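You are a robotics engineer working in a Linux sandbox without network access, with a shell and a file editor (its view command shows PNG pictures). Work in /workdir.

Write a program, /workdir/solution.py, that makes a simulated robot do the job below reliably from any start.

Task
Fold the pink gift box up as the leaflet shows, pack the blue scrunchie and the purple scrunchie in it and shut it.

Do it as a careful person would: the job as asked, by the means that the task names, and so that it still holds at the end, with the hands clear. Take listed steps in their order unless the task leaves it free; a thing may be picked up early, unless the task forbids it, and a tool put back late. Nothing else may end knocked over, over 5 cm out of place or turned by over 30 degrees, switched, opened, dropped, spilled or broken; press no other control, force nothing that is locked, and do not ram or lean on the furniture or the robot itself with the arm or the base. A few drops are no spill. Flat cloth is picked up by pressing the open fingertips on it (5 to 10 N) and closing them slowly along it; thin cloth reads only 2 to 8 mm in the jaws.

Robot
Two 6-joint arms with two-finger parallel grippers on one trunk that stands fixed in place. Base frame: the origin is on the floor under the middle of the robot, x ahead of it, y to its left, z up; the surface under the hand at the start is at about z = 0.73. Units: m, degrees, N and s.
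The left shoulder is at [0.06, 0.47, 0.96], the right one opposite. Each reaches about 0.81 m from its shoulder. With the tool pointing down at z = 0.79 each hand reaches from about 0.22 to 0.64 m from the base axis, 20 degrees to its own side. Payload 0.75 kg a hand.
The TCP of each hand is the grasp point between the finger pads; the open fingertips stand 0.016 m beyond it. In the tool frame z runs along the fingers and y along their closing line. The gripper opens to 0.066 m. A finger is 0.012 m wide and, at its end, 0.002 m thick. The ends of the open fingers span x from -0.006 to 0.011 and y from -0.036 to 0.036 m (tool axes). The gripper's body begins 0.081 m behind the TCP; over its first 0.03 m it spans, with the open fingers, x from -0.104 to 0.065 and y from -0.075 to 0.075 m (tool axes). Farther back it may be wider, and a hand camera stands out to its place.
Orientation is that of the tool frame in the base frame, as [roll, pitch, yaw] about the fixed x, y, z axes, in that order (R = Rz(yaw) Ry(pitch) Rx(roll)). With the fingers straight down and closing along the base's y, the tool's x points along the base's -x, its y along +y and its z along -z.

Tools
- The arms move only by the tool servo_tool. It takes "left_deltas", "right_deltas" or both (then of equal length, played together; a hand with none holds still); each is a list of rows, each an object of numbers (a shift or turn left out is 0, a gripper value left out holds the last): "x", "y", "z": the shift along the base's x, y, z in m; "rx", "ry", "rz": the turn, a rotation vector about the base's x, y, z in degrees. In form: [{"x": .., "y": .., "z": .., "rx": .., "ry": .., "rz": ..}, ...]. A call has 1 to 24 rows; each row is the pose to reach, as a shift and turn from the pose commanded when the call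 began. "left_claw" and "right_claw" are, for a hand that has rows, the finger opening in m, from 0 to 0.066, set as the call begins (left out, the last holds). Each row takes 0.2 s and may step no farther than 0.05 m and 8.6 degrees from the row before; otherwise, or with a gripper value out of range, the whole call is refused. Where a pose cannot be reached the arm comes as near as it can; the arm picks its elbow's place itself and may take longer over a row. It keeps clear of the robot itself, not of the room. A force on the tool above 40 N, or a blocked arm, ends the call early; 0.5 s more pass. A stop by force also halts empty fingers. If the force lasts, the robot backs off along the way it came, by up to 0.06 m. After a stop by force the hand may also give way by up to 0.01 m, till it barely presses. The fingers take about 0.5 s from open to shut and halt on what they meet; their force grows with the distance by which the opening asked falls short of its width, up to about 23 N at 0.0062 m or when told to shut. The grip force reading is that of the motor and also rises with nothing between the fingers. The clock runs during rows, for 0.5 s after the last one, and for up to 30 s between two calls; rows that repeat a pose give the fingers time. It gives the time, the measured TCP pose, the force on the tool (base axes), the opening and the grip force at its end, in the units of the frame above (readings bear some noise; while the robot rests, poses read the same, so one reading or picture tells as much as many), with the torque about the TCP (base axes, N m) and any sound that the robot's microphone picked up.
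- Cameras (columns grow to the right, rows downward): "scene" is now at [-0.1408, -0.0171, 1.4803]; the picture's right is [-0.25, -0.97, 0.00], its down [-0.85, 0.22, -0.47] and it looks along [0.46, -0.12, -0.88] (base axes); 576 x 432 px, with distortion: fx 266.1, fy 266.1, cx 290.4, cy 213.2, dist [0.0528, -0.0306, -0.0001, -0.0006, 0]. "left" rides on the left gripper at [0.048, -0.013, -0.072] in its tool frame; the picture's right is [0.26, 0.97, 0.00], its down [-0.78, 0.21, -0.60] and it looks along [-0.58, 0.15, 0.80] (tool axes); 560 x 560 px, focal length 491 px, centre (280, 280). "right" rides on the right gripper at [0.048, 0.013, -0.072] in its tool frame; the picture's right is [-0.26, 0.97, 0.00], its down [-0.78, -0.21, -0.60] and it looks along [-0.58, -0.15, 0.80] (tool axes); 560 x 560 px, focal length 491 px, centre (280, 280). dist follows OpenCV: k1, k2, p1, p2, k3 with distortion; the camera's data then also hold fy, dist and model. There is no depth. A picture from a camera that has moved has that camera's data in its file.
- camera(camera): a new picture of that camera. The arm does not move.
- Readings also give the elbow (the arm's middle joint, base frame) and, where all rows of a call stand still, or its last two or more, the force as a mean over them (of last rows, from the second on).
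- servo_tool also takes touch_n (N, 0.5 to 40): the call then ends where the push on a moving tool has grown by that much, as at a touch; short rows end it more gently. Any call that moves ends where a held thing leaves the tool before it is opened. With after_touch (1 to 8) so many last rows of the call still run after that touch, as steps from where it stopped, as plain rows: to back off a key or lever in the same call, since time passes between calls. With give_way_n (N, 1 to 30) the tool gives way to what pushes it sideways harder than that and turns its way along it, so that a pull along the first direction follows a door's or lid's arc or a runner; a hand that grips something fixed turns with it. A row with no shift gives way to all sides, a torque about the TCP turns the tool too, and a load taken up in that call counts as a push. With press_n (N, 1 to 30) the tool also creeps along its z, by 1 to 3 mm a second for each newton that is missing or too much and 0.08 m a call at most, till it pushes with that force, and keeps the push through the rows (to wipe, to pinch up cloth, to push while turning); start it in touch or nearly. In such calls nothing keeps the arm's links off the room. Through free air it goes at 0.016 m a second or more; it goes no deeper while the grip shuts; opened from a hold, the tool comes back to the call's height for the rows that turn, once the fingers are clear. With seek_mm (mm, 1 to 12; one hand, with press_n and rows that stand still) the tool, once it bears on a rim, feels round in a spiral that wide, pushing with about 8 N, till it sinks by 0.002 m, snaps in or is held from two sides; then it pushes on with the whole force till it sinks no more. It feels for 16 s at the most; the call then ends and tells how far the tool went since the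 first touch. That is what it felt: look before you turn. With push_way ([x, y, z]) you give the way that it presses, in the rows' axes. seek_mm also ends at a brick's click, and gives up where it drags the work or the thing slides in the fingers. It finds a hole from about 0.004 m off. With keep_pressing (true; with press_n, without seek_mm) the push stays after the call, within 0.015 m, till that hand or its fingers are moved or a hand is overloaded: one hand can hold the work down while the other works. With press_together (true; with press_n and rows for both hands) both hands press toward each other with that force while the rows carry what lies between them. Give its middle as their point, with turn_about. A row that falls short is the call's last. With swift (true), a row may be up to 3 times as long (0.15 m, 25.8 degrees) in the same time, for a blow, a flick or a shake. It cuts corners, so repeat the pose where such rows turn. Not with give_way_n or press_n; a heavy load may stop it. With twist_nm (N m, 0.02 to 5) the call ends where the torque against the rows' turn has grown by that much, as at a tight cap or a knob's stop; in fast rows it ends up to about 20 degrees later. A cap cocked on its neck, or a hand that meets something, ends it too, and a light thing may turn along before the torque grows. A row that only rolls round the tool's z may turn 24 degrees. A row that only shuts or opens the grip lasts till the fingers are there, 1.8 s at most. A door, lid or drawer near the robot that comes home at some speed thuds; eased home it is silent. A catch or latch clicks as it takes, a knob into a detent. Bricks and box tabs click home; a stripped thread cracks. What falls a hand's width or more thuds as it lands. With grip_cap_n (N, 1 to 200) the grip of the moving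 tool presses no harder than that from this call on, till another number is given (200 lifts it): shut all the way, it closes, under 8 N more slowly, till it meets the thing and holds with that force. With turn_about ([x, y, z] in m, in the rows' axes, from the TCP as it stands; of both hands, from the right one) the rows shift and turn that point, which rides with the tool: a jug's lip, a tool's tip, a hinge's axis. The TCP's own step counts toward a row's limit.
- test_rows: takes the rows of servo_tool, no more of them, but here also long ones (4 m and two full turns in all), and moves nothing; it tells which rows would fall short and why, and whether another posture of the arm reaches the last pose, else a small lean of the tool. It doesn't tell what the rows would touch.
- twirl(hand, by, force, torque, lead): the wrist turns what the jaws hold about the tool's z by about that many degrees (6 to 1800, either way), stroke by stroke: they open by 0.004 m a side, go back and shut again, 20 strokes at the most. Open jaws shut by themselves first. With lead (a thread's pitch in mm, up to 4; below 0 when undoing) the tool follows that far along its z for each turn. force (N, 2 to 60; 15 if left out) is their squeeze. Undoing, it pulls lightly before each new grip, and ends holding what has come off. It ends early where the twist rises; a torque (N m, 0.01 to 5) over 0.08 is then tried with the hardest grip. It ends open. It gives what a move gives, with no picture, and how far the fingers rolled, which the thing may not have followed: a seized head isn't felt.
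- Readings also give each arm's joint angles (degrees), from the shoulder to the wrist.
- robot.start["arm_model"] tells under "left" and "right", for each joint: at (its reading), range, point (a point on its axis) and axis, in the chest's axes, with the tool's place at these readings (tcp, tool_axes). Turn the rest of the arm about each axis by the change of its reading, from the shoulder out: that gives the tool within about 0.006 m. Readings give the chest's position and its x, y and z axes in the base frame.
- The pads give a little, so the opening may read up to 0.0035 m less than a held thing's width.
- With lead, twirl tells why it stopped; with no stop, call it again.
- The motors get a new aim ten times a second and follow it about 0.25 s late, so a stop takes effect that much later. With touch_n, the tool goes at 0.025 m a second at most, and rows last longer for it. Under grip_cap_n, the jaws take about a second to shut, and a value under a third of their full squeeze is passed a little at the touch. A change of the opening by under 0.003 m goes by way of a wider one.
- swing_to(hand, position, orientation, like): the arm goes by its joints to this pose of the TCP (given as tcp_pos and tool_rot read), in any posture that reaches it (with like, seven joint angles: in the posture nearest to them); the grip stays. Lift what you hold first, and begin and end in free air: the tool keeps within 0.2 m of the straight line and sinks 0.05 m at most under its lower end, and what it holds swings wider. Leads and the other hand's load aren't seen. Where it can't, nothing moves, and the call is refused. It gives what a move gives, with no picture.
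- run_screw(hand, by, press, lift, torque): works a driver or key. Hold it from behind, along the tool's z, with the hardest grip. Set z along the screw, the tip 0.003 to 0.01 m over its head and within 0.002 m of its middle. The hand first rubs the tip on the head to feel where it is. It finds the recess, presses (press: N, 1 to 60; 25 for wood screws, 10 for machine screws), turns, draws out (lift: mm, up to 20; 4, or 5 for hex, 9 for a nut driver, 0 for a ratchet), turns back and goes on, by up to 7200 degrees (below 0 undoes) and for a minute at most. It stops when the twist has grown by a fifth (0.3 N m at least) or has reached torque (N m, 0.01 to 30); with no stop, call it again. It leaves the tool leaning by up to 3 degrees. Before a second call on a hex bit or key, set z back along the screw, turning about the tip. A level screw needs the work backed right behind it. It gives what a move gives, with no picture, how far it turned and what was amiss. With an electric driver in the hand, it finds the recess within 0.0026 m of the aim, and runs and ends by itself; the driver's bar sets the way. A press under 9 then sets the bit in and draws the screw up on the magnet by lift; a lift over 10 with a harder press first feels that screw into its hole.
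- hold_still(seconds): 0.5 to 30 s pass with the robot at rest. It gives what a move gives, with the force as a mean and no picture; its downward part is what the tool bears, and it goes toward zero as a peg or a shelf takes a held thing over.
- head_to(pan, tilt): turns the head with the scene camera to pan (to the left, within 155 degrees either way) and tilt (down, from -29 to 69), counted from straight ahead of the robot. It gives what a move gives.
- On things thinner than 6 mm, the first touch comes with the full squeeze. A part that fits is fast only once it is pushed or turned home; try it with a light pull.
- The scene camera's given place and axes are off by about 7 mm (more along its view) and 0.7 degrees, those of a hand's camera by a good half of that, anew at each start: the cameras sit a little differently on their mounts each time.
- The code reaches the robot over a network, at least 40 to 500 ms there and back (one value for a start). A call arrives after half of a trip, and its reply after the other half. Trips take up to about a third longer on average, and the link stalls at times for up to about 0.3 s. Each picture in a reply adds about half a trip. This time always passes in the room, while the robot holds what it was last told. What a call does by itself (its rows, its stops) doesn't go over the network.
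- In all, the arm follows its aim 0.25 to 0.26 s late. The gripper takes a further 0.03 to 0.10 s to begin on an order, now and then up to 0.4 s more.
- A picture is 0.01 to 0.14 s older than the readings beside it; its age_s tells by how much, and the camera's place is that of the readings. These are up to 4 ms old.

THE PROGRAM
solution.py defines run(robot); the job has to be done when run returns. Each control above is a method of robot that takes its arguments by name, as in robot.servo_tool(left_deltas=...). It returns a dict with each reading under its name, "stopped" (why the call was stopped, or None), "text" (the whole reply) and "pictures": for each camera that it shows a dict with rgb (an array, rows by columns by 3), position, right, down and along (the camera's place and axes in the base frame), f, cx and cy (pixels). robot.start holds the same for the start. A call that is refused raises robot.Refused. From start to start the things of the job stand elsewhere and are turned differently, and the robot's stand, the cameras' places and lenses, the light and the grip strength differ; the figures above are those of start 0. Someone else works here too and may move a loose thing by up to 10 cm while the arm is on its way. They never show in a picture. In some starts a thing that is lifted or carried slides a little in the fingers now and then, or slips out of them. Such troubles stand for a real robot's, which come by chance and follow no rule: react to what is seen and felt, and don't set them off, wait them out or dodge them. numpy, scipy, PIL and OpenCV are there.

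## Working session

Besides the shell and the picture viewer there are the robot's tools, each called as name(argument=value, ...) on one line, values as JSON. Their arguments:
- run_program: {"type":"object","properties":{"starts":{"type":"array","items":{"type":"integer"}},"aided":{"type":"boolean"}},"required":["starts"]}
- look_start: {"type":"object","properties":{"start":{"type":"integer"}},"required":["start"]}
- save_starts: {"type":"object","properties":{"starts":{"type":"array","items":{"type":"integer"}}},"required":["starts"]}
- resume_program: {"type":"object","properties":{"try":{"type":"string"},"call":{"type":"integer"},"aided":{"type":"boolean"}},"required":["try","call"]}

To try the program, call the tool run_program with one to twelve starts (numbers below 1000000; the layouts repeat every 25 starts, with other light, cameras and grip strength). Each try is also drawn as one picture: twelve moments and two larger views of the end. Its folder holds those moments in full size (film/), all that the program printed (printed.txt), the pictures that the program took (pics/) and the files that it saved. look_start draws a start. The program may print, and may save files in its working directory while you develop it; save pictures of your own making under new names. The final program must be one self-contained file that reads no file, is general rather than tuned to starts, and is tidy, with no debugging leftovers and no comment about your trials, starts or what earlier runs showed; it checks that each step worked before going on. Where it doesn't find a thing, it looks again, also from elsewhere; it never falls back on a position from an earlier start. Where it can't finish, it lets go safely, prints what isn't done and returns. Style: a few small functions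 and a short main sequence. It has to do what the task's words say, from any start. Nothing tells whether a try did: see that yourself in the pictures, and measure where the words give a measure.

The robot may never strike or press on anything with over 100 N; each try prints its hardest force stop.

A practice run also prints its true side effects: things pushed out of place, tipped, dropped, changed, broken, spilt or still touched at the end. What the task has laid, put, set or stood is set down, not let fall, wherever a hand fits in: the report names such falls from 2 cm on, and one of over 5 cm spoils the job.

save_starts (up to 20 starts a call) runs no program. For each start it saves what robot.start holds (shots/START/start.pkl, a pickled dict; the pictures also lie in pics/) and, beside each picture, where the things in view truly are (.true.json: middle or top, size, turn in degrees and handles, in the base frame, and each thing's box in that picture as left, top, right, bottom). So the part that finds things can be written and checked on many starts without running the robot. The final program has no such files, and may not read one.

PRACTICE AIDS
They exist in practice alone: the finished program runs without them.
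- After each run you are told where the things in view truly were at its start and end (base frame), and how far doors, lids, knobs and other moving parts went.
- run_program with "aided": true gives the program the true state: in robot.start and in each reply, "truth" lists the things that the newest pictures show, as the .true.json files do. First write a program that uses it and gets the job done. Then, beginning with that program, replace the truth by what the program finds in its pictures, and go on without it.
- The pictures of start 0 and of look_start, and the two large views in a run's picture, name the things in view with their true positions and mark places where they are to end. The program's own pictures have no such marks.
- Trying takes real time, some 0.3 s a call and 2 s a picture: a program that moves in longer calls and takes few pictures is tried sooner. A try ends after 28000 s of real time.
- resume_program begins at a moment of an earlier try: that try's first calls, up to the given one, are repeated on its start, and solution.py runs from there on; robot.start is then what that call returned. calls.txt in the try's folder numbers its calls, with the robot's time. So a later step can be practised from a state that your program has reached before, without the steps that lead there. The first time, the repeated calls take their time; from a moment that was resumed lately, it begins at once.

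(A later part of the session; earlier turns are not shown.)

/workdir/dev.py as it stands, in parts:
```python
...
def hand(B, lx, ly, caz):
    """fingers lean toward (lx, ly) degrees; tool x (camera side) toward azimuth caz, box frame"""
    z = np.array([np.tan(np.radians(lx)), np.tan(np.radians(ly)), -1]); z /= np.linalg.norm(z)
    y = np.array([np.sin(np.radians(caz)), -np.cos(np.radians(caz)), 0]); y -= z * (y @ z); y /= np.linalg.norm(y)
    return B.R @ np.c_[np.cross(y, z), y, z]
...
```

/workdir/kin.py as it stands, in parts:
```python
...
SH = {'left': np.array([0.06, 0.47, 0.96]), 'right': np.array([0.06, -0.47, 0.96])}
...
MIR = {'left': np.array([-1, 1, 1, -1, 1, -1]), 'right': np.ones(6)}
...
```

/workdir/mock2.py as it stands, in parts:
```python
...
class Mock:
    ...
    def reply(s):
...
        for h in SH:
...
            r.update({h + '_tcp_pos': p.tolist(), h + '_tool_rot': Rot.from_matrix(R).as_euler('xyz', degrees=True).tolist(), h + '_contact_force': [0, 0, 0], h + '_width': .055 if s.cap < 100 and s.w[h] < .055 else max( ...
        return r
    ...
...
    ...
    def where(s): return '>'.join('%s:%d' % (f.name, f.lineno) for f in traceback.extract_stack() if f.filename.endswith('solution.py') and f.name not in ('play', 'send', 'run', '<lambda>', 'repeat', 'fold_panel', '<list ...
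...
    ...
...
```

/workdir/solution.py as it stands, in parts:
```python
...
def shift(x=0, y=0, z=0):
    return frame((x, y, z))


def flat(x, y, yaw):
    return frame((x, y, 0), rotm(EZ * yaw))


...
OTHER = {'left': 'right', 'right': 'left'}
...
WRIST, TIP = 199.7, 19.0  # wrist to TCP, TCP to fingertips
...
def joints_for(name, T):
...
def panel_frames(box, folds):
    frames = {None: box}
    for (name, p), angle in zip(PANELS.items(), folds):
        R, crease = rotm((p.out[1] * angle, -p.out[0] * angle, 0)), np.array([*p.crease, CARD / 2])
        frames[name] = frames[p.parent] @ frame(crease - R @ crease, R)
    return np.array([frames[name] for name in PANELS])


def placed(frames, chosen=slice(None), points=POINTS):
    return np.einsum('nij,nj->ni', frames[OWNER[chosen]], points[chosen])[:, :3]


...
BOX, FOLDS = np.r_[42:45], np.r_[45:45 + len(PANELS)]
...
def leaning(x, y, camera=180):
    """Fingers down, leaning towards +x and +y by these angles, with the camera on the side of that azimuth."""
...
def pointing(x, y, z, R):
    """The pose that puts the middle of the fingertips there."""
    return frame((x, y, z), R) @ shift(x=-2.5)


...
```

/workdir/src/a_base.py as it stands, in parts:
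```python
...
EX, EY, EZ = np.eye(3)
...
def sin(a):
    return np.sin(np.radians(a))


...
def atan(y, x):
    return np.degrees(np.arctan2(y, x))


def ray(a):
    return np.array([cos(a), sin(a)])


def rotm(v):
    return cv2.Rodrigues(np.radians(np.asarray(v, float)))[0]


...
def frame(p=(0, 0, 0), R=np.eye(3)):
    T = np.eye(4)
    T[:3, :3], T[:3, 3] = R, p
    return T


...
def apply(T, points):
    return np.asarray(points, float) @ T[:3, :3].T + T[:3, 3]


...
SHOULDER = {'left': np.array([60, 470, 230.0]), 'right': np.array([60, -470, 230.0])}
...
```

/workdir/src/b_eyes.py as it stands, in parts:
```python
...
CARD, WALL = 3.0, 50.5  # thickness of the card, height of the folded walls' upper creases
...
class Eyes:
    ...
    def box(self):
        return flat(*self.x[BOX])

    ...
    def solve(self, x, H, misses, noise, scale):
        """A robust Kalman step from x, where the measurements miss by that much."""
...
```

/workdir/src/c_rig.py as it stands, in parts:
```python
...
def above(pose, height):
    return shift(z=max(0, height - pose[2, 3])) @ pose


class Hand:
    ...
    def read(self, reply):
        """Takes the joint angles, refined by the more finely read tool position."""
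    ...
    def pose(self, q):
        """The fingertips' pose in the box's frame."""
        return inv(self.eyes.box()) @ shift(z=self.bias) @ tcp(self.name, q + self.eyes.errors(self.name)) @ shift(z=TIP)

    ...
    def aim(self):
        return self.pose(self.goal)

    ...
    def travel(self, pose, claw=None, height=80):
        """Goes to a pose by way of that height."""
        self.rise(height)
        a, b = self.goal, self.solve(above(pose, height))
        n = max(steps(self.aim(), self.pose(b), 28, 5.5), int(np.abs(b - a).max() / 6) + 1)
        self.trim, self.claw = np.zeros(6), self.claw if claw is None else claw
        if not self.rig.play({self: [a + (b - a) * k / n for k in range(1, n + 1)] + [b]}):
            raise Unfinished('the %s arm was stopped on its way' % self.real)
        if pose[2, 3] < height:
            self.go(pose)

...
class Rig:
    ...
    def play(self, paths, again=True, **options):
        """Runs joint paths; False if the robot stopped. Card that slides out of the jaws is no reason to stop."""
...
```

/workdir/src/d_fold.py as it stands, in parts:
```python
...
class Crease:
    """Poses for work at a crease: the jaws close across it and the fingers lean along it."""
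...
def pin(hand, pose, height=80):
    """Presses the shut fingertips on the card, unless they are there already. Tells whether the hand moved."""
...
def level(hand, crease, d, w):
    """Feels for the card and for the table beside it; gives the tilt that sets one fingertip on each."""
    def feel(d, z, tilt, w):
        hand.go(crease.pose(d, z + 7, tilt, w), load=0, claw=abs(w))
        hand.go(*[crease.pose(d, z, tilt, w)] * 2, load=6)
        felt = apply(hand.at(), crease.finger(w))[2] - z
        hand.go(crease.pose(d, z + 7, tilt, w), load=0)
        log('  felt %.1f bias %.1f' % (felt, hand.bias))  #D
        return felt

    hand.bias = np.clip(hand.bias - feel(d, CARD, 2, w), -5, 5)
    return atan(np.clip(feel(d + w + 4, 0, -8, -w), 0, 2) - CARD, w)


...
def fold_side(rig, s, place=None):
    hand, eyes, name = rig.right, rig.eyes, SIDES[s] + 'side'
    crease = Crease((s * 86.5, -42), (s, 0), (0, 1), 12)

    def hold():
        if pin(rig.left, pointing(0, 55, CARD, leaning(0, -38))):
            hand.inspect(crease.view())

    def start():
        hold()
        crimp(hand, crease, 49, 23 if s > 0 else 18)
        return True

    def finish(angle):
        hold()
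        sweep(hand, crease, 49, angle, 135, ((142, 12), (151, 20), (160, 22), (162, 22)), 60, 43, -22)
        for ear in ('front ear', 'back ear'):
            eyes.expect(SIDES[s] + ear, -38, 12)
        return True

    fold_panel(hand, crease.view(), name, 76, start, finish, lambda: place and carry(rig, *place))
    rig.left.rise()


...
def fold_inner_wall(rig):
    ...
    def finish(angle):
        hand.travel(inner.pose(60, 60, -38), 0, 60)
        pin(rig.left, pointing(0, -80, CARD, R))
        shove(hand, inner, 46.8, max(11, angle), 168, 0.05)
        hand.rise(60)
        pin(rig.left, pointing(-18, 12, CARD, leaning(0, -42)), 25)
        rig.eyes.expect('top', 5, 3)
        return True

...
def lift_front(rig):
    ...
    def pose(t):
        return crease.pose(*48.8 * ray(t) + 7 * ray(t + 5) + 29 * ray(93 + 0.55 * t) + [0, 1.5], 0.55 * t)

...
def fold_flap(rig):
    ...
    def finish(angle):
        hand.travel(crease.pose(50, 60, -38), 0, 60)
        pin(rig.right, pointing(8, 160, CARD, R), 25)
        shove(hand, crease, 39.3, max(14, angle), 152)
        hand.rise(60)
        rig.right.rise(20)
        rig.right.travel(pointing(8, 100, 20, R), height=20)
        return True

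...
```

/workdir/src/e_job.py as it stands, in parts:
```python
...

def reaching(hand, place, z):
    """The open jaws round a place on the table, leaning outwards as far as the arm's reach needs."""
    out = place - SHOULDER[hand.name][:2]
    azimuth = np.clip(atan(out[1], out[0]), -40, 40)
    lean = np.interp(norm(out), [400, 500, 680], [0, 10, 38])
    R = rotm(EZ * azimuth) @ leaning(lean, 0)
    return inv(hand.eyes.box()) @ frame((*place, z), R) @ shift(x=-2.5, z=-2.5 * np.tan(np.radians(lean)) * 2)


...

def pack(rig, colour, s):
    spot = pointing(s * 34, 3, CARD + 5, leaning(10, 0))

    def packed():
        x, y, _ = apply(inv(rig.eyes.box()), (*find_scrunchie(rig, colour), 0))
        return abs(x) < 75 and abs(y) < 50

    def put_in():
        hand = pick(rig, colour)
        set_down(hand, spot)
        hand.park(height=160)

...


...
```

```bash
    repeat('packing the %s scrunchie' % colour, packed, put_in)


# ---------------------------------------------------------------- the job

def survey(robot):
    """Finds the blank; gives the rig, mirrored if the lid lies to the right."""
    rig = Rig(robot, robot.start)
    for mirrored in (True, False):
        for hand in rig.hands:
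            hand.park()
        rig.eyes.x[BOX] = *BENCH, 0
        rig.find_box(180)
        if cos(rig.eyes.x[BOX][2]) > 0:
            break
        rig = Rig(robot, rig.reply, mirrored)
    return rig


def calibrate(hand, end):
    """Looks at the blank from several sides to learn the errors of an arm and its camera."""
    eyes, shots = hand.eyes, []
    views = ((-50, 130, 0, -10, 180), (-20, 170, 0, -20, 110), (-70, 60, 5, -35, 160), (0, 130, -15, -10, 200),
             (-60, 150, 0, -20, 130), (-40, 100, 0, -25, 170))
    for x, y, lean_x, lean_y, camera in views:
        R = rotm(-EZ * eyes.x[BOX][2]) @ leaning(lean_x, end * lean_y, end * camera)
        shots.append(hand.inspect(pointing(x, end * y + 40, 110, R), height=110))
        if len(shots) > 3 and eyes.see_fingers(shots):
            log('fingers', eyes.last[0], eyes.last[1].ravel(), eyes.x[JOINTS[hand.name]], eyes.x[MOUNT[hand.name]])  #D
            return hand.park()
    raise Unfinished('the fingertips could not be made out')


def benches(rig):
    """Places for work on the near edge, which needs table under it, and the far one, which needs room."""
    shot = rig.shoot('scene')
    bare, places = rig.eyes.table_view(shot, shot.table)
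    edges = [places[np.argmax(column > 0.5), 0, 0] for column in np.where(places[..., 0] > 200, bare, 0)[:, 100:230].T]
    near = np.clip(np.percentile(edges, 20) + 138, BENCH[0], 445)
    far = np.clip(rig.eyes.x[BOX][0] + 40, 355, BENCH[0])
    log('benches', near, far)  #D
    return {-1: (near, BENCH[1] - 0.8 * (near - BENCH[0])), 1: (far, BENCH[1])}


def plan(rig):
    place = benches(rig)
    place = rig.place = getattr(rig, 'place', place)  #D
    first = -1 if rig.eyes.x[BOX][0] > 368 else 1
    used = [place[-first], BENCH]
    return [
        ('clearing the table', lambda: [clear_away(rig, colour, used) for colour in ('blue', 'purple')]),
        ('the first side', lambda: fold_side(rig, first)),
        ('the second side', lambda: fold_side(rig, -first, place[-first])),
        ('the front ears', lambda: [carry(rig, *BENCH), fold_ear(rig, 1, -1), fold_ear(rig, -1, -1)]),
        ('the back ears', lambda: [fold_ear(rig, 1, 1), fold_ear(rig, -1, 1)]),
        ('the inner wall', lambda: fold_inner_wall(rig)),
        ('the front wall', lambda: fold_front(rig)),
        ('the far wing', lambda: fold_wing(rig, 1, place[1])),
        ('the near wing', lambda: fold_wing(rig, -1, place[-1])),
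        ('the flap', lambda: fold_flap(rig)),
        ('the back wall', lambda: fold_back(rig)),
        ('the scrunchies', lambda: [[h.park(height=160) for h in rig.hands], pack(rig, 'blue', 1), pack(rig, 'purple', -1)]),
        ('the lid', lambda: shut_lid(rig))]


def run(robot):
    rig, first = resumed(robot)
    try:
        if rig is None:
            rig = survey(robot)
            calibrate(rig.left, 1)
            calibrate(rig.right, -1)
            rig.steps = plan(rig)
        else:
            rig.steps = plan_again(rig)
        for k, (name, step) in enumerate(rig.steps):
            if first <= k <= LAST:
                mark(rig, k, name)
                step()
        for hand in rig.hands:
            hand.park(height=130)
        rig.shoot('scene')
        note('END')
    except Unfinished as trouble:
        log('UNFINISHED', trouble)
        print('UNFINISHED', trouble)
E
cat > z_dbg.py <<'E'


import pickle, base64
np.set_printoptions(precision=1, suppress=True, linewidth=200)
DBG = dict(n=0, truth={}, shown={}, rig=None)
SHORT = {'front wall': 'front', 'wall top': 'top', 'inner wall': 'inner', 'back wall': 'back', 'lid': 'lid', 'lid flap': 'flap'}
def log(*a):
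    with open('log.txt', 'a') as f: print(*a, file=f)
def took(r):
    DBG['n'] += 1; DBG['click'] = DBG.get('click') or 'click' in r['text']
    for t in r.get('truth', []): DBG['truth'][t['name']] = t
    if r.get('stopped') or 'out of reach' in r['text']: log(DBG['n'], 'STOP', r['stopped'], [l[:150] for l in r['text'].split('\n') if 'reach' in l])
def true_folds():
    rig = DBG['rig']; m = rig.mirror[1, 1] if rig else 1; out = {}
    for n, t in DBG['truth'].items():
        if 'now' in t:
            n = n[14:]; out[SHORT.get(n) or n.replace('lid wing', 'wing').replace('left', 'near' if m > 0 else 'far').replace('right', 'far' if m > 0 else 'near')] = t['now']
    return out
def truth_of(rig, name):
    t = DBG['truth'].get(name)
    return None if t is None else np.r_[np.array(t['centre'][:2]) * [1e3, 1e3 * rig.mirror[1, 1]], t['yaw'] if rig.mirror[1, 1] > 0 else (360 - t['yaw']) % 360 - 180]
def ab(n): return n if ' ' not in n else ''.join(w[0] for w in n.split())
def changes():
    out = []
    for n, v in true_folds().items():
        if abs(v - DBG['shown'].get(n, 0)) >= 2.5: DBG['shown'][n] = v; out.append('%s=%.0f' % (ab(n), v))
    if DBG['click']: out.append('CLICK'); DBG['click'] = False
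    return ' '.join(out)
def I(v): return '[' + ' '.join('%.0f' % x for x in v) + ']'
def note(tag, *hands):
    log(DBG['n'], tag, *['%s%s w%.1f F%.0f' % (h.name[0], I(between(h.aim(), h.at())[:3]), h.width, h.force[2]) for h in hands], changes())
def seen_log(hand, ok, aim, doubted):
    e = hand.eyes; DBG['rig'] = hand.rig; t = truth_of(hand.rig, 'pink gift box'); T = true_folds()
    H = jacobian(lambda x: (inv(flat(*x[BOX])) @ tcp(hand.name, hand.q + e.errors(hand.name, x)) @ shift(z=TIP))[:3, 3], e.x, range(45), [.01] * 45)
    off = ['%s:%.0f/%.0f' % (ab(n), e.fold(n), T.get(n, np.nan)) for n in PANELS if n in doubted or (n in T and abs(e.fold(n) - T[n]) > 7)]
    log(DBG['n'], 'look' if ok else 'BADLOOK', hand.name[0], I(e.last), 'jump', I(between(aim, hand.aim())[:3]), 'sd%.1f' % np.sqrt(np.diag(H @ e.P[:45, :45] @ H.T)).max(), I(e.x[BOX]), '' if t is None else 'err' + I(e.x[BOX] - t), *off, changes())
def plain(o): return {k: v for k, v in o.__dict__.items() if k not in ('rig', 'eyes', 'robot', 'hands', 'left', 'right', 'steps', 'reply')}
def mark(rig, k, name):
    DBG['rig'] = rig; log('==', k, name, 'call', DBG['n'])
    pickle.dump((k, DBG['n'], [plain(o) for o in (rig, rig.eyes, rig.left, rig.right)]), open('mark%d.pkl' % k, 'wb'))
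def resumed(robot):
    if not RESUME: return None, 0
    k, n, S = pickle.loads(base64.b64decode(RESUME)); rig = Rig.__new__(Rig); rig.robot = robot; rig.eyes = Eyes()
    rig.left, rig.right = rig.hands = [Hand.__new__(Hand) for _ in 'lr']
    for o, s in zip((rig, rig.eyes, rig.left, rig.right), S): o.__dict__.update(s)
    for h in rig.hands: h.rig, h.eyes = rig, rig.eyes
    DBG['rig'] = rig; DBG['n'] = n
    return rig, k
plan_again = plan
E
cd .. && cat > build.py <<'E'
import sys, base64, pickle, glob
src = ''.join(open(f).read() for f in sorted(glob.glob('src/*.py'))); res = ''; last = 99
for a in sys.argv[1:]:
    if a.endswith('.pkl'): res = base64.b64encode(open(a, 'rb').read()).decode(); print('resume at call', pickle.load(open(a, 'rb'))[1])
    else: last = int(a)
open('solution.py', 'w').write(src + 'RESUME = %r\nLAST = %d\n' % (res, last))
E
cat > mock2.py <<'E'
import sys, pickle, json, os, numpy as np, traceback
K = {}; exec(open('kin.py').read(), K); exec(open('body.py').read(), K)
from kin import *
from rect0 import truth
from scipy.spatial import cKDTree
FOOT = {3: (.55, .19, .60, -.22), 13: (.60, .14, .53, -.27), 14: (.57, .06, .51, -.36), 16: (.53, .15, .555, -.27), 12: (.53, .30, .62, -.11), 19: (.56, .24, .65, -.17), 24: (.57, .30, .63, -.11), 22: (.59, .27, .65, -.14), 7: (.60, .12, .61, -.3), 6: (.59, .14, .59, -.28), 17: (.62, .36, .60, -.06), 4: (.59, .19, .60, -.22), 10: (.63, .15, .56, -.26), 18: (.62, .1, .60, -.3), 8: (.63, .05, .61, -.37), 21: (.64, .25, .73, -.16), 0: (.72, .15, .66, -.26), 1: (.66, .15, .61, -.26), 11: (.6, .12, .66, -.3), 20: (.63, .33, .65, -.08)}
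class Mock:
    class Refused(Exception): pass
    def __init__(s, k):
        s.k = k; s.start = pickle.load(open('/workdir/shots/%d/start.pkl' % k, 'rb')); s.seen = {}
        s.P = {h: pose(s.start, h) for h in SH}; s.q = {h: joints(s.start, h) for h in SH}; s.w = {h: .066 for h in SH}; s.n = 0; s.cap = 200; s.leaf = None
        if k in FOOT:
            a, b = np.reshape(FOOT[k], (2, 2)); n = np.array([a[1] - b[1], b[0] - a[0]]); n /= np.linalg.norm(n)
            s.leaf = cKDTree([[*(a + (b - a) * t + n * u * .46), .73 + u * .89] for t in np.linspace(0, 1, 70) for u in np.linspace(0, .3, 50)])
    def reply(s):
        s.n += 1; r = dict(stopped=None, text='', pictures={})
        if s.n > 1500: raise SystemExit('too many calls')
        for h in SH:
            q = s.true(h); p, R = fk(h, q)
            r.update({h + '_tcp_pos': p.tolist(), h + '_tool_rot': Rot.from_matrix(R).as_euler('xyz', degrees=True).tolist(), h + '_contact_force': [0, 0, 0], h + '_width': .055 if s.cap < 100 and s.w[h] < .055 else max(s.w[h], .002), h + '_joint angles': np.insert(np.degrees(q * MIR[h]), 2, 0).tolist()})
        return r
    def true(s, h):
        if not hasattr(s, 'rig'): return s.q[h]
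        a = [a for a in s.rig.hands if a.real == h][0]; g = np.radians(a.goal * (1 if a.name == h else MIR['left']))
        return g
    def check(s, qs):
        w = min(K['clear'](qs, s.w), (99, ''))
        for h in SH:
            d = np.degrees(qs[h])
            if abs(d[4]) < 17 or d[4] > 122 or abs(d[5]) > 170 or abs(d[3]) > 170 or d[1] > 67 or d[2] < 25 or d[2] > 165: s.say('joints ' + h, 0, d.round())
            C = K['cloud'](h, qs[h], s.w[h])
            if s.leaf: 
                d = s.leaf.query(np.vstack(list(C.values())), distance_upper_bound=.03)[0].min() * 1e3
                if d < 20: s.say('leaflet ' + h, d, '')
            if hasattr(s, 'rig'):
                e = s.rig.eyes; B = cKDTree(NS['placed'](e.panels())[::3] @ s.rig.mirror / 1e3 + [0, 0, .73]); wh = s.where()
                for k, v in C.items():
                    if k == 'finger' and 'travel' not in wh.split('>')[-1]: continue
                    d = B.query(v, distance_upper_bound=.02)[0].min() * 1e3
                    if d < (5 if k == 'finger' else 9): s.say('box ' + h + ' ' + k, d, '')
        if w[0] < 20: s.say(w[1], w[0], '')
    def say(s, what, d, x):
        key = (s.where(), what)
        if key not in s.seen or d < s.seen[key][0]: s.seen[key] = d, x
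    def servo_tool(s, **k):
        hs = [h for h in SH if h + '_deltas' in k]; P0 = dict(s.P); s.cap = k.get('grip_cap_n', s.cap); n = len(k[hs[0] + '_deltas'])
        for h in hs: assert 0 <= k[h + '_claw'] <= .066; s.w[h] = k[h + '_claw']
        for i in range(n):
            for h in hs:
                r = k[h + '_deltas'][i]; p0, R0 = P0[h]; pp, Rp = s.P[h]
                p = p0 + [r[c] for c in 'xyz']; R = Rot.from_rotvec([r[c] for c in ('rx', 'ry', 'rz')], degrees=True).as_matrix() @ R0
                if np.linalg.norm(p - pp) > .05 or Rot.from_matrix(R @ Rp.T).magnitude() > np.radians(8.6): s.say('ROW TOO LONG', 0, '')
                s.q[h] = ik(h, p, R, s.q[h]); s.P[h] = p, R
            if CLEAR and (i % 2 == 0 or i == n - 1):
                qs = {}
                for h in SH:
                    a = [a for a in s.rig.hands if a.real == h][0] if hasattr(s, 'rig') else None
                    qs[h] = s.q[h] if a is None else s.q[h] - np.radians((a.sent - a.goal + [0, -1, -.2, 0, 0, 0]) * (1 if a.name == h else MIR['left']))
                s.check(qs)
        return s.reply()
    def where(s): return '>'.join('%s:%d' % (f.name, f.lineno) for f in traceback.extract_stack() if f.filename.endswith('solution.py') and f.name not in ('play', 'send', 'run', '<lambda>', 'repeat', 'fold_panel', '<listcomp>', 'go', 'stay'))
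    def swing_to(s, hand, position, orientation, like=None):
        s.P[hand] = np.array(position), Rot.from_euler('xyz', orientation, degrees=True).as_matrix(); s.q[hand] = ik(hand, *s.P[hand]); return s.reply()
    def hold_still(s, seconds): return s.reply()
    def head_to(s, pan, tilt): return s.reply()
    def camera(s, camera): s.n += 1; return dict(stopped=None, text='', pictures={camera: s.start['pictures'][camera]})
CLEAR = '-n' not in sys.argv
code = compile(open('solution.py').read(), 'solution.py', 'exec')
for k in [int(a) for a in sys.argv[1:] if a[0] != '-'] or [0]:
    os.chdir('/workdir'); T = truth(k); d = 'tmp/mock%d' % k; os.makedirs(d, exist_ok=True); os.chdir(d); open('log.txt', 'w'); NS = {}; exec(code, NS); m = Mock(k); E = NS['Eyes']
    S = {c: np.array(T[c + ' scrunchie']['centre'][:2]) * 1e3 for c in ('blue', 'purple')}
    def see(e, shot, doubted=()): e.last = 0, 0, 0; return True
    def fingers(e, shots): e.last = np.zeros((2, 1)); return True
    E.see = see; E.see_fingers = fingers; E.scrunchie = lambda e, shot, c: S[c] * [1, m.rig.mirror[1, 1]]
    def wrap(name, f): g = NS[name]; NS[name] = lambda *a: f(g, *a)
    def survey(g, r): m.rig = g(r); return m.rig
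    def pick(g, rig, c): S['held'] = c; return g(rig, c)
    def set_down(g, hand, p): S[S['held']] = (hand.eyes.box() @ p)[:2, 3] * [1, m.rig.mirror[1, 1]]; return g(hand, p)
    wrap('survey', survey); wrap('pick', pick); wrap('set_down', set_down)
    try: NS['run'](m)
    except Exception: traceback.print_exc()
    print('layout', k, m.n, 'calls', [l.strip() for l in open('log.txt') if l.startswith('clear') and 'None' not in l or l.startswith('bench')])
    for (w, what), (d, x) in m.seen.items(): print('  ', w, '|', what, '%.0f' % d, x)
E
python3 build.py; time python3 mock2.py 0
```

```text
UNFINISHED a pose is out of reach
layout 0 424 calls ['benches 390.0 380.0']
   fold_side:920>start:909>hold:905>pin:749>travel:612 | joints left 0 [-48.  44.  95. -69.  17.  -1.]
   fold_side:920>start:909>hold:905>pin:750 | joints left 0 [-48.  45.  95. -71.  17.   1.]
   fold_side:920>start:909>hold:905>pin:751 | joints left 0 [-48.  44.  95. -71.  17.   1.]
   fold_side:920>start:909>hold:906>inspect:621>travel:609 | joints left 0 [-48.  44.  95. -71.  17.   1.]
   fold_side:920>start:909>hold:906>inspect:621>travel:609 | box left finger 2 
   fold_side:920>start:910>crimp:774>level:766>feel:759 | joints left 0 [-48.  44.  95. -71.  17.   1.]
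   fold_side:920>start:910>crimp:774>level:766>feel:760 | joints left 0 [-48.  44.  95. -71.  17.   1.]
   fold_side:920>start:910>crimp:774>level:766>feel:762 | joints left 0 [-48.  44.  95. -71.  17.   1.]
   fold_side:920>start:910>crimp:774>level:767>feel:759 | joints left 0 [-48.  44.  95. -71.  17.   1.]
   fold_side:920>start:910>crimp:774>level:767>feel:760 | joints left 0 [-48.  44.  95. -71.  17.   1.]
   fold_side:920>start:910>crimp:774>level:767>feel:762 | joints left 0 [-48.  44.  95. -71.  17.   1.]
   fold_side:920>start:910>crimp:777 | joints left 0 [-48.  44.  95. -71.  17.   1.]
   fold_side:920>start:910>crimp:778 | joints left 0 [-48.  44.  95. -71.  17.   1.]
   fold_side:920>start:910>crimp:779 | joints left 0 [-48.  44.  95. -71.  17.   1.]
   fold_side:920>start:910>crimp:781 | joints left 0 [-48.  44.  95. -71.  17.   1.]
   fold_side:920>start:910>crimp:783 | joints left 0 [-48.  44.  95. -71.  17.   1.]
   fold_side:920>start:910>crimp:783 | R block - L rail 7 
   fold_side:920>start:910>crimp:788 | joints left 0 [-48.  44.  95. -71.  17.   1.]
   fold_side:920>start:910>crimp:788 | R block - L rail 6 
   fold_side:920>start:910>crimp:789 | joints left 0 [-48.  44.  95. -71.  17.   1.]
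   fold_side:920>start:910>crimp:789 | R block - L rail 10 
   fold_side:920>inspect:621>travel:605>rise:601 | joints left 0 [-48.  44.  95. -71.  17.   1.]
   fold_side:920>inspect:621>travel:609 | joints left 0 [-48.  44.  95. -71.  17.   1.]
   fold_side:920>inspect:621>travel:609 | box left finger 2 
   fold_side:920>finish:915>sweep:805 | joints left 0 [-48.  44.  95. -71.  17.   1.]
   fold_side:920>finish:915>sweep:806 | joints left 0 [-48.  44.  95. -71.  17.   1.]
   fold_side:920>finish:915>sweep:808 | joints left 0 [-48.  44.  95. -71.  17.   1.]
   fold_side:920>finish:915>sweep:811 | joints left 0 [-48.  44.  95. -71.  17.   1.]
   fold_side:921>rise:601 | joints left 0 [-48.  44.  95. -71.  17.   1.]
   fold_ear:952>swing:936>pinch:835>travel:612 | box left finger 1 
   fold_ear:952>swing:937>travel:609 | box left finger 1 
   fold_ear:952>swing:937>travel:612 | box left finger 1 
   fold_ear:952>swing:937>travel:612 | box right finger 2 
   fold_ear:952>swing:936>pinch:835>travel:612 | box right finger 1 
   fold_ear:952>swing:937>travel:609 | box right finger 2 
   fold_inner_wall:976>finish:969>shove:828 | R finger - L finger 8 
   fold_inner_wall:976>finish:969>shove:830 | R finger - L finger 8 
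   fold_inner_wall:976>finish:971>pin:749>travel:612 | box left finger 3 
   fold_inner_wall:976>finish:971>pin:750 | left rail table 16 
   fold_inner_wall:976>finish:971>pin:751 | left rail table 20 
   fold_inner_wall:976>inspect:621>travel:605>rise:601 | left rail table 20 
   fold_inner_wall:976>inspect:621>travel:609 | box left finger 2 
   fold_inner_wall:976>inspect:621>travel:609 | left rail table 20 
   fold_front:1038>inspect:621>travel:609 | box left finger 2 
   fold_front:1038>inspect:621>travel:609 | left rail table 20 
   fold_front:1045>lift_front:986>travel:609 | box left finger 2 
   fold_front:1045>lift_front:986>travel:609 | left rail table 20 
   fold_front:1045>lift_front:986>travel:612 | box left finger 2 
   fold_front:1045>lift_front:986>travel:612 | left rail table 20 
   fold_front:1045>lift_front:987 | left rail table 20 
   fold_front:1045>lift_front:988 | left rail table 20 
   fold_front:1045>lift_front:988 | R rail - L rail 3 
   fold_front:1045>lift_front:989 | left rail table 20 
   fold_front:1038>inspect:621>travel:605>rise:601 | left rail table 20 
   fold_front:1047>roll_front:1001 | left rail table 20 
   fold_front:1047>roll_front:1003 | left rail table 20 
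   fold_front:1047>roll_front:1007 | left rail table 20 
   fold_front:1047>roll_front:1009 | left rail table 20 
   fold_front:1048>seat_front:1017 | left rail table 20 
   fold_front:1048>seat_front:1018>travel:605>rise:601 | left rail table 18 
   fold_front:1048>seat_front:1018>travel:609 | box right finger 2 
   fold_front:1048>seat_front:1018>travel:609 | R rail - L rail 19 
   fold_front:1048>seat_front:1018>travel:612 | box right finger 2 
   fold_front:1048>seat_front:1018>travel:612 | R cube - L rail 4 
   fold_front:1048>seat_front:1018>travel:612 | box left finger 3 
   fold_front:1048>seat_front:1019 | R cube - L rail 2 
   fold_front:1048>seat_front:1020 | R cube - L rail 4 
   fold_front:1048>seat_front:1021 | R cube - L rail 4 
   fold_front:1048>seat_front:1023 | R cube - L rail 1 
   fold_front:1048>seat_front:1025 | R cube - L rail 2 
   fold_front:1048>seat_front:1027>rise:601 | R cube - L rail 8 
   fold_front:1048>seat_front:1028>travel:609 | box right finger 4 
   fold_wing:1072>start:1063>hold:1059>pin:750 | box right cube 6 
   fold_wing:1072>start:1064>crimp:774>level:767>feel:759 | left rail plate 15 
   fold_wing:1072>start:1064>crimp:774>level:767>feel:760 | left rail plate 11 
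   fold_wing:1072>start:1064>crimp:774>level:767>feel:762 | left rail plate 17 
   fold_wing:1072>start:1064>crimp:788 | R rail - L cube 19 
   fold_wing:1072>finish:1069>sweep:805 | left rail plate 15 
   fold_wing:1072>finish:1069>sweep:811 | R rail - L cube 18 
   fold_wing:1073>travel:605>rise:601 | box right cube 8 
   fold_flap:1095>start:1083>crimp:788 | R rail - L rail 15 
   fold_flap:1095>start:1083>crimp:789 | R rail - L rail 12 
   fold_flap:1095>finish:1088>pin:749>travel:612 | box right rail 4 
   fold_flap:1095>finish:1088>pin:750 | box right rail 3 
   fold_flap:1095>finish:1088>pin:751 | box right rail 5 
   fold_flap:1095>finish:1089>shove:827>travel:609 | box right rail 5 
   fold_flap:1095>finish:1089>shove:827>travel:612 | box right rail 5 
   fold_flap:1095>finish:1089>shove:828 | box right rail 5 
   fold_flap:1095>finish:1089>shove:830 | box right rail 5 
   fold_flap:1095>finish:1090>rise:601 | box right rail 5 
   fold_flap:1095>finish:1091>rise:601 | box right rail 4 
real	0m46.951s
user	0m46.729s
sys	0m0.308s
```

```bash
cd /workdir && python3 - <<'E'
s=open('mock2.py').read()
a=s.index("            if CLEAR and (i % 2"); b=s.index("        return s.reply()\n    def where")
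s=s[:a]+s[b:]
s=s.replace("""        key = (s.where(), what)
        if key not in s.seen or d < s.seen[key][0]: s.seen[key] = d, x""","""        w = s.where(); key = (w.split(':')[0] + '/' + s.step, what)
        if key not in s.seen or d < s.seen[key][0]: s.seen[key] = d, '%s %s' % (x, w.split('>', 1)[-1])""")
s=s.replace("s.leaf = None","s.leaf = None; s.step = ''; s.rec = []")
s=s.replace("def check(s, qs):","def check(s, qs, moving):").replace("""        for h in SH:
            d = np.degrees(qs[h])""","""        for h in moving:
            d = np.degrees(qs[h])""").replace("if k == 'finger' and 'travel' not in wh.split('>')[-1]: continue","if k == 'finger' and (s.touchy or v[:, 2].min() < .76): continue").replace("if w[0] < 20:","if w[0] < 15:")
s=s.replace("    try: NS['run'](m)","""    rows0 = NS['Rig'].rows
    def rows(rig, paths):
        real = lambda a, q: np.radians(q * (1 if a.name == a.real else MIR['left'])); n = max(map(len, paths.values())); m.touchy = sys._getframe(2).f_code.co_name != 'travel'
        for a in rig.hands: m.w[a.real] = a.claw / 1e3
        for i in range(n):
            if i % 2 == 0 or i == n - 1:
                qs = {a.real: real(a, paths[a][min(i, len(paths[a]) - 1)] if a in paths else a.goal) for a in rig.hands}
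                if m.step: m.rec.append((m.step, m.where(), [a.real for a in paths], qs, dict(m.w), rig.eyes.x.copy()))
                if CLEAR: m.check(qs, [a.real for a in paths])
        return rows0(rig, paths)
    NS['Rig'].rows = rows
    def mark(rig, k, name): m.step = str(k)
    NS['mark'] = mark; U = NS['Unfinished']; U.__init__ = lambda s, t: print('   raised', t, m.where())
    try: NS['run'](m)""").replace("    print('layout'","    pickle.dump(m.rec, open('rec.pkl', 'wb')); print('layout'")
open('mock2.py','w').write(s)
E
time python3 mock2.py 0
```

```text
   raised a pose is out of reach pack:1313>put_in:1310>set_down:1257>travel:606>solve:549>joints_for:115
UNFINISHED a pose is out of reach
layout 0 424 calls ['benches 390.0 380.0']
   fold_side/1 | joints left 0 [-48.  44.  95. -71.  17.   1.] start:909>hold:905>pin:750
   fold_side/1 | R block - L rail 9  start:910>crimp:789
   fold_side/2 | R block - L rail 9  start:910>crimp:789
   fold_inner_wall/5 | R finger - L finger 12  finish:969>shove:830
   fold_front/6 | R rail - L rail 1  lift_front:988
   fold_wing/7 | box right finger 4  travel:609
   fold_wing/8 | left rail plate 14  start:1064>crimp:774>level:767>feel:760
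   fold_flap/9 | box right rail 3  finish:1088>pin:750
real	0m37.855s
user	0m37.594s
sys	0m0.412s
```

```bash
cd /workdir && cat > opt2.py <<'E'
import pickle, itertools, numpy as np
K = {}; exec(open('kin.py').read(), K); exec(open('body.py').read(), K); exec(open('solution.py').read())
from scipy.spatial import cKDTree
def search(k, step, words, holder, cands, top=6, z=3):
    rec = [r for r in pickle.load(open('tmp/mock%d/rec.pkl' % k, 'rb')) if r[0] in step and any(w in r[1] for w in words) and OTHER[holder] in r[2]]; h = OTHER[holder]
    W = np.vstack([np.vstack(list(K['cloud'](h, r[3][h], r[4][h]).values())) for r in rec[::2]]); W = np.unique((W / .003).round(), axis=0) * .003; T = cKDTree(W)
    x = rec[0][5]; B = placed(panel_frames(flat(*x[BOX]), x[FOLDS])); B = cKDTree(B[B[:, 2] > 8] / 1e3 + [0, 0, .73]) if (B[:, 2] > 8).any() else None; out = []
    for c in cands:
        try: q = joints_for(holder, flat(*x[BOX]) @ pointing(*c[:2], z, leaning(*c[2:])) @ shift(z=-TIP))
        except Unfinished: continue
        if not (22 < q[4] < 120 and abs(q[5]) < 160 and abs(q[3]) < 160 and q[1] < 62 and q[2] > 45): continue
        C = K['cloud'](holder, np.radians(q), 0); A = np.vstack(list(C.values())); body = np.vstack([v for n, v in C.items() if n != 'finger'])
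        db = min(40, B.query(A, distance_upper_bound=.04)[0].min() * 1e3) if B else 40; dt = (body[:, 2].min() - .733) * 1e3
        if db < 8 or dt < 18: continue
        out.append((min(T.query(A, distance_upper_bound=.04)[0].min() * 1e3, 40), round(db), round(dt), c, q.round()))
    print(step, words)
    for o in sorted(out, key=lambda o: -min(o[0], o[1] + 10) - .1 * o[0] - .05 * o[1])[:top]: print('  %.0f' % o[0], *o[1:])
P = itertools.product
if __name__ == '__main__':
    search(0, '1', ['crimp', 'sweep'], 'left', P((0, 20, 40), (55,), (-15, 0, 15), (-42, -35, -28), (150, 180, 210)))
    search(0, '2', ['crimp', 'sweep'], 'left', P((0, -20, -40), (55,), (-15, 0, 15), (-42, -35, -28), (150, 180, 210)))
    search(0, '6', ['lift_front', 'roll_front'], 'left', P((-35, -18, 5), (5, 15), (0, 15, 30), (-42, -35, -25), (150, 180, 210, 240, 270)))
    search(0, '9', ['shove'], 'right', P((-10, 0, 8), (150, 165), (0, 15), (24, 32, 40), (150, 180, 210)))
    search(0, '9', ['crimp'], 'right', P((0, 8), (100, 120), (0, 15), (24, 32, 40), (150, 180, 210)))
E
time python3 opt2.py
```

```text
1 ['crimp', 'sweep']
  40 40 29 (40, 55, -15, -35, 180) [-39.  52.  78. -51.  39. -22.]
  35 40 19 (40, 55, -15, -35, 210) [-39.  51.  79. -51.  39. -53.]
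  33 40 42 (40, 55, -15, -28, 180) [-40.  53.  71. -38.  46. -35.]
  29 40 29 (20, 55, -15, -35, 180) [-41.  50.  82. -53.  37. -21.]
  28 40 33 (40, 55, -15, -28, 210) [-40.  53.  72. -38.  46. -65.]
  27 40 30 (40, 55, -15, -35, 150) [-39.  52.  78. -51.  40.  14.]
2 ['crimp', 'sweep']
  26 28 20 (-40, 55, 0, -42, 180) [-48.  42. 103. -87.  27.  31.]
  25 29 18 (-40, 55, 0, -42, 210) [-47.  42. 103. -88.  27.  -6.]
  20 40 18 (0, 55, 0, -42, 210) [-44.  46.  95. -77.  30. -15.]
  20 40 18 (-20, 55, 0, -42, 210) [-46.  44.  99. -82.  28. -10.]
  18 40 20 (-20, 55, 0, -42, 180) [-46.  44.  99. -82.  28.  27.]
  17 40 20 (0, 55, 0, -42, 180) [-44.  46.  95. -77.  30.  23.]
6 ['lift_front', 'roll_front']
  16 16 46 (-35, 5, 0, -25, 270) [ -55.   48.   80.  -26.   34. -126.]
  13 9 20 (5, 15, 0, -42, 180) [-47.  50.  86. -69.  29.  11.]
  12 14 18 (5, 15, 0, -42, 210) [-47.  50.  86. -69.  29. -26.]
  12 14 21 (5, 15, 0, -35, 240) [-48.  49.  82. -49.  30. -74.]
  12 15 21 (5, 15, 0, -35, 270) [-49.  49.  82. -49.  30. -99.]
  11 14 54 (-35, 5, 0, -25, 180) [-55.  49.  79. -25.  34. -36.]
9 ['shove']
  30 18 51 (8, 150, 15, 24, 180) [61. 62. 52. -1. 39. 58.]
  40 14 41 (-10, 150, 0, 32, 180) [56. 61. 56. 28. 39. 38.]
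  29 15 51 (0, 150, 15, 24, 180) [61. 61. 54. -2. 38. 59.]
  40 13 36 (8, 150, 15, 32, 180) [59. 58. 62. 10. 26. 47.]
  40 12 25 (0, 150, 0, 40, 180) [54. 60. 62. 45. 33. 20.]
  30 11 36 (8, 165, 15, 32, 180) [60. 61. 56.  8. 29. 49.]
9 ['crimp']
  26 13 25 (8, 100, 0, 40, 180) [50. 54. 75. 55. 30.  6.]
  29 8 27 (8, 100, 0, 40, 210) [ 50.  54.  75.  55.  30. -31.]
  13 12 41 (8, 100, 0, 32, 180) [51. 55. 69. 35. 36. 27.]
  13 11 42 (8, 100, 0, 32, 210) [52. 55. 68. 34. 36. -7.]
  11 10 27 (8, 120, 0, 40, 210) [ 51.  56.  69.  51.  31. -25.]
  11 10 25 (8, 120, 0, 40, 180) [51. 56. 69. 51. 31. 12.]
real	0m3.489s
user	0m3.499s
sys	0m0.133s
```

```bash
cd /workdir && cat > ed.py <<'E'
import glob
def rep(a, b, n=1):
    hits = [f for f in sorted(glob.glob('/workdir/src/*.py')) if a in open(f).read()]; c = sum(open(f).read().count(a) for f in hits)
    assert c == n or (n == 0 and c), (c, a)
    for f in hits: s = open(f).read().replace(a, b); open(f, 'w').write(s)
def swap(start, end, new):
    """replace from start up to (not including) end"""
    f = [f for f in sorted(glob.glob('/workdir/src/*.py')) if start in open(f).read()]; assert len(f) == 1, (f, start); s = open(f[0]).read(); assert s.count(start) == 1, start
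    a = s.index(start); b = s.index(end, a + 1) if end else len(s); open(f[0], 'w').write(s[:a] + new + s[b:])
E
python3 - <<'E'
from ed import *
rep("pin(rig.left, pointing(0, 55, CARD, leaning(0, -38)))","pin(rig.left, spot)")
rep("    crease = Crease((s * 86.5, -42), (s, 0), (0, 1), 12)\n","    crease = Crease((s * 86.5, -42), (s, 0), (0, 1), 12)\n    spot = pointing(-s * 28, 55, CARD, leaning(0, -41) if s > 0 else leaning(-12, -37))\n")
rep("pointing(-18, 12, CARD, leaning(0, -42))","pointing(5, 15, CARD, leaning(0, -42))",2)
rep("29 * ray(93 + 0.55 * t) + [0, 1.5], 0.55 * t)","29 * ray(93 + 0.47 * t) + [0, 1.5], 0.47 * t)")
rep("pointing(8, 160, CARD, R), 25)","pointing(-8, 152, CARD, leaning(0, 33)), 25)")
rep("feel(d + w + 4, 0, -8, -w)","feel(d + w + 4, 0, -6, -w)")
rep("""        if not self.rig.play({self: [a + (b - a) * k / n for k in range(1, n + 1)] + [b]}):""","""        floor = min(self.aim()[2, 3], height)
        path = [self.solve(above(self.pose(a + (b - a) * k / n), floor)) for k in range(1, n)]
        if not self.rig.play({self: path + [b, b]}):""")
swap("def reaching","def pick",'''def reaching(hand, place, z, azimuth=None):
    """The open jaws round a place, leaning outwards as far as the arm's reach needs."""
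    out = place - SHOULDER[hand.name][:2]
    lean = np.interp(norm(out), [580, 640, 720], [10, 26, 50])
    R = rotm(EZ * (atan(out[1], out[0]) if azimuth is None else azimuth)) @ leaning(lean, 0)
    return inv(hand.eyes.box()) @ frame((*place, z + 5 * sin(lean)), R) @ shift(x=-2.5)


''')
swap("def pack(","    def packed",'''def pack(rig, colour):
''')
rep("        set_down(hand, spot)\n","""        x, azimuth = (-35, -90) if hand is rig.left else (35, 0)
        place = apply(rig.eyes.box(), (x, 3, 0))[:2]
        set_down(hand, reaching(hand, place, CARD + 5, rig.eyes.x[BOX][2] + azimuth))
""")
rep("pack(rig, 'blue', 1), pack(rig, 'purple', -1)","pack(rig, 'blue'), pack(rig, 'purple')")
E
python3 build.py; time python3 mock2.py 0
```

```text
layout 0 485 calls ['benches 390.0 380.0']
   fold_inner_wall/5 | R finger - L finger 12  finish:972>shove:832
   fold_front/6 | R rail - L rail 10  lift_front:991
   shut_lid/12 | box left cube 9  fold_lid_over:1174
   shut_lid/12 | box left rail 1  fold_lid_over:1176
real	0m42.063s
user	0m41.887s
sys	0m0.348s
```

run_program(starts=[0], aided=true)

```text
start 0: the program ran to its end; ended at 314 s after 194 calls; force stops 0; side effects: none; picture: runs/048_start0/film.png
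truly, at the start (base frame, m): pink gift box middle [0.405, -0.042, 0.731], turned 16.0 degrees; blue scrunchie middle [0.563, 0.213, 0.739], turned -127.0 degrees; pink gift box inside top [0.404, -0.041, 0.733], turned 16.0 degrees; purple scrunchie middle [0.506, -0.358, 0.739], turned -65.0 degrees; pink gift box lid middle [0.357, 0.123, 0.731], turned to -0.0 degrees (shut 90.0, open 0.0); pink gift box lid flap middle [0.336, 0.199, 0.731], turned to 0.0 degrees (shut 90.0, open 0.0); pink gift box left lid wing middle [0.26, 0.098, 0.731], turned to 0.0 degrees (shut 90.0, open 0.0); pink gift box back wall middle [0.38, 0.043, 0.731], turned to -0.0 degrees (shut 90.0, open 0.0); pink gift box inner wall middle [0.445, -0.181, 0.731], turned to -0.0 degrees (shut 90.0, open 0.0); pink gift box right lid wing middle [0.453, 0.154, 0.731], turned to 0.0 degrees (shut 90.0, open 0.0); pink gift box wall top middle [0.437, -0.154, 0.731], turned to -0.0 degrees (shut 90.0, open 0.0); pink gift box left back ear middle [0.274, 0.012, 0.731], turned to 0.0 degrees (shut 90.0, open 0.0); pink gift box left front ear middle [0.323, -0.159, 0.731], turned to -0.0 degrees (shut 90.0, open 0.0); pink gift box front wall middle [0.429, -0.128, 0.731], turned to -0.0 degrees (shut 90.0, open 0.0); pink gift box right back ear middle [0.487, 0.073, 0.731], turned to 0.0 degrees (shut 90.0, open 0.0); pink gift box left side middle [0.298, -0.073, 0.731], turned to -0.0 degrees (shut 90.0, open 0.0)
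truly, at the end (base frame, m): pink gift box middle [0.368, -0.045, 0.732], turned -6.0 degrees; blue scrunchie middle [0.563, 0.213, 0.739], turned -127.0 degrees; pink gift box inside top [0.369, -0.043, 0.733], turned -6.0 degrees; pink gift box left side middle [0.281, -0.036, 0.756], turned to 87.1 degrees (shut 90.0, open 0.0); pink gift box left front ear middle [0.304, -0.097, 0.757], turned to 94.2 degrees (shut 90.0, open 0.0); pink gift box left back ear middle [0.279, 0.051, 0.755], turned to -22.3 degrees (shut 90.0, open 0.0); pink gift box front wall middle [0.36, -0.133, 0.732], turned to 0.5 degrees (shut 90.0, open 0.0); pink gift box left lid wing middle [0.286, 0.139, 0.732], turned to 0.1 degrees (shut 90.0, open 0.0); pink gift box right front ear middle [0.421, -0.11, 0.757], turned to 92.1 degrees (shut 90.0, open 0.0); pink gift box inner wall middle [0.354, -0.188, 0.732], turned to 0.0 degrees (shut 90.0, open 0.0); pink gift box back wall middle [0.377, 0.044, 0.732], turned to -0.0 degrees (shut 90.0, open 0.0); pink gift box right back ear middle [0.434, 0.009, 0.757], turned to 91.7 degrees (shut 90.0, open 0.0); pink gift box lid middle [0.385, 0.127, 0.732], turned to -0.0 degrees (shut 90.0, open 0.0); pink gift box right side middle [0.455, -0.053, 0.756], turned to 87.6 degrees (shut 90.0, open 0.0); pink gift box lid flap middle [0.393, 0.205, 0.731], turned to 0.0 degrees (shut 90.0, open 0.0); pink gift box right lid wing middle [0.485, 0.12, 0.732], turned to 0.1 degrees (shut 90.0, open 0.0)
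truly, parts that move: pink gift box lid turns from 90 (shut) to 0 (open) degrees: -0 at the start, -0.1 to 0.2 on the way, -0 at the end; pink gift box lid flap turns from 90 (shut) to 0 (open) degrees: 0 at the start, 0 to 0 on the way, 0 at the end; pink gift box left lid wing turns from 90 (shut) to 0 (open) degrees: 0 at the start, 0 to 0.1 on the way, 0.1 at the end; pink gift box back wall turns from 90 (shut) to 0 (open) degrees: -0 at the start, -1.1 to 0.2 on the way, -0 at the end; pink gift box inner wall turns from 90 (shut) to 0 (open) degrees: -0 at the start, -0 to -0 on the way, 0 at the end; pink gift box right lid wing turns from 90 (shut) to 0 (open) degrees: 0 at the start, 0 to 0.1 on the way, 0.1 at the end; pink gift box wall top turns from 90 (shut) to 0 (open) degrees: -0 at the start, -0 to -0 on the way, 0 at the end; pink gift box left back ear turns from 90 (shut) to 0 (open) degrees: 0 at the start, -77.7 to 0.1 on the way, -22.3 at the end
UNFINISHED the box could not be made out
```

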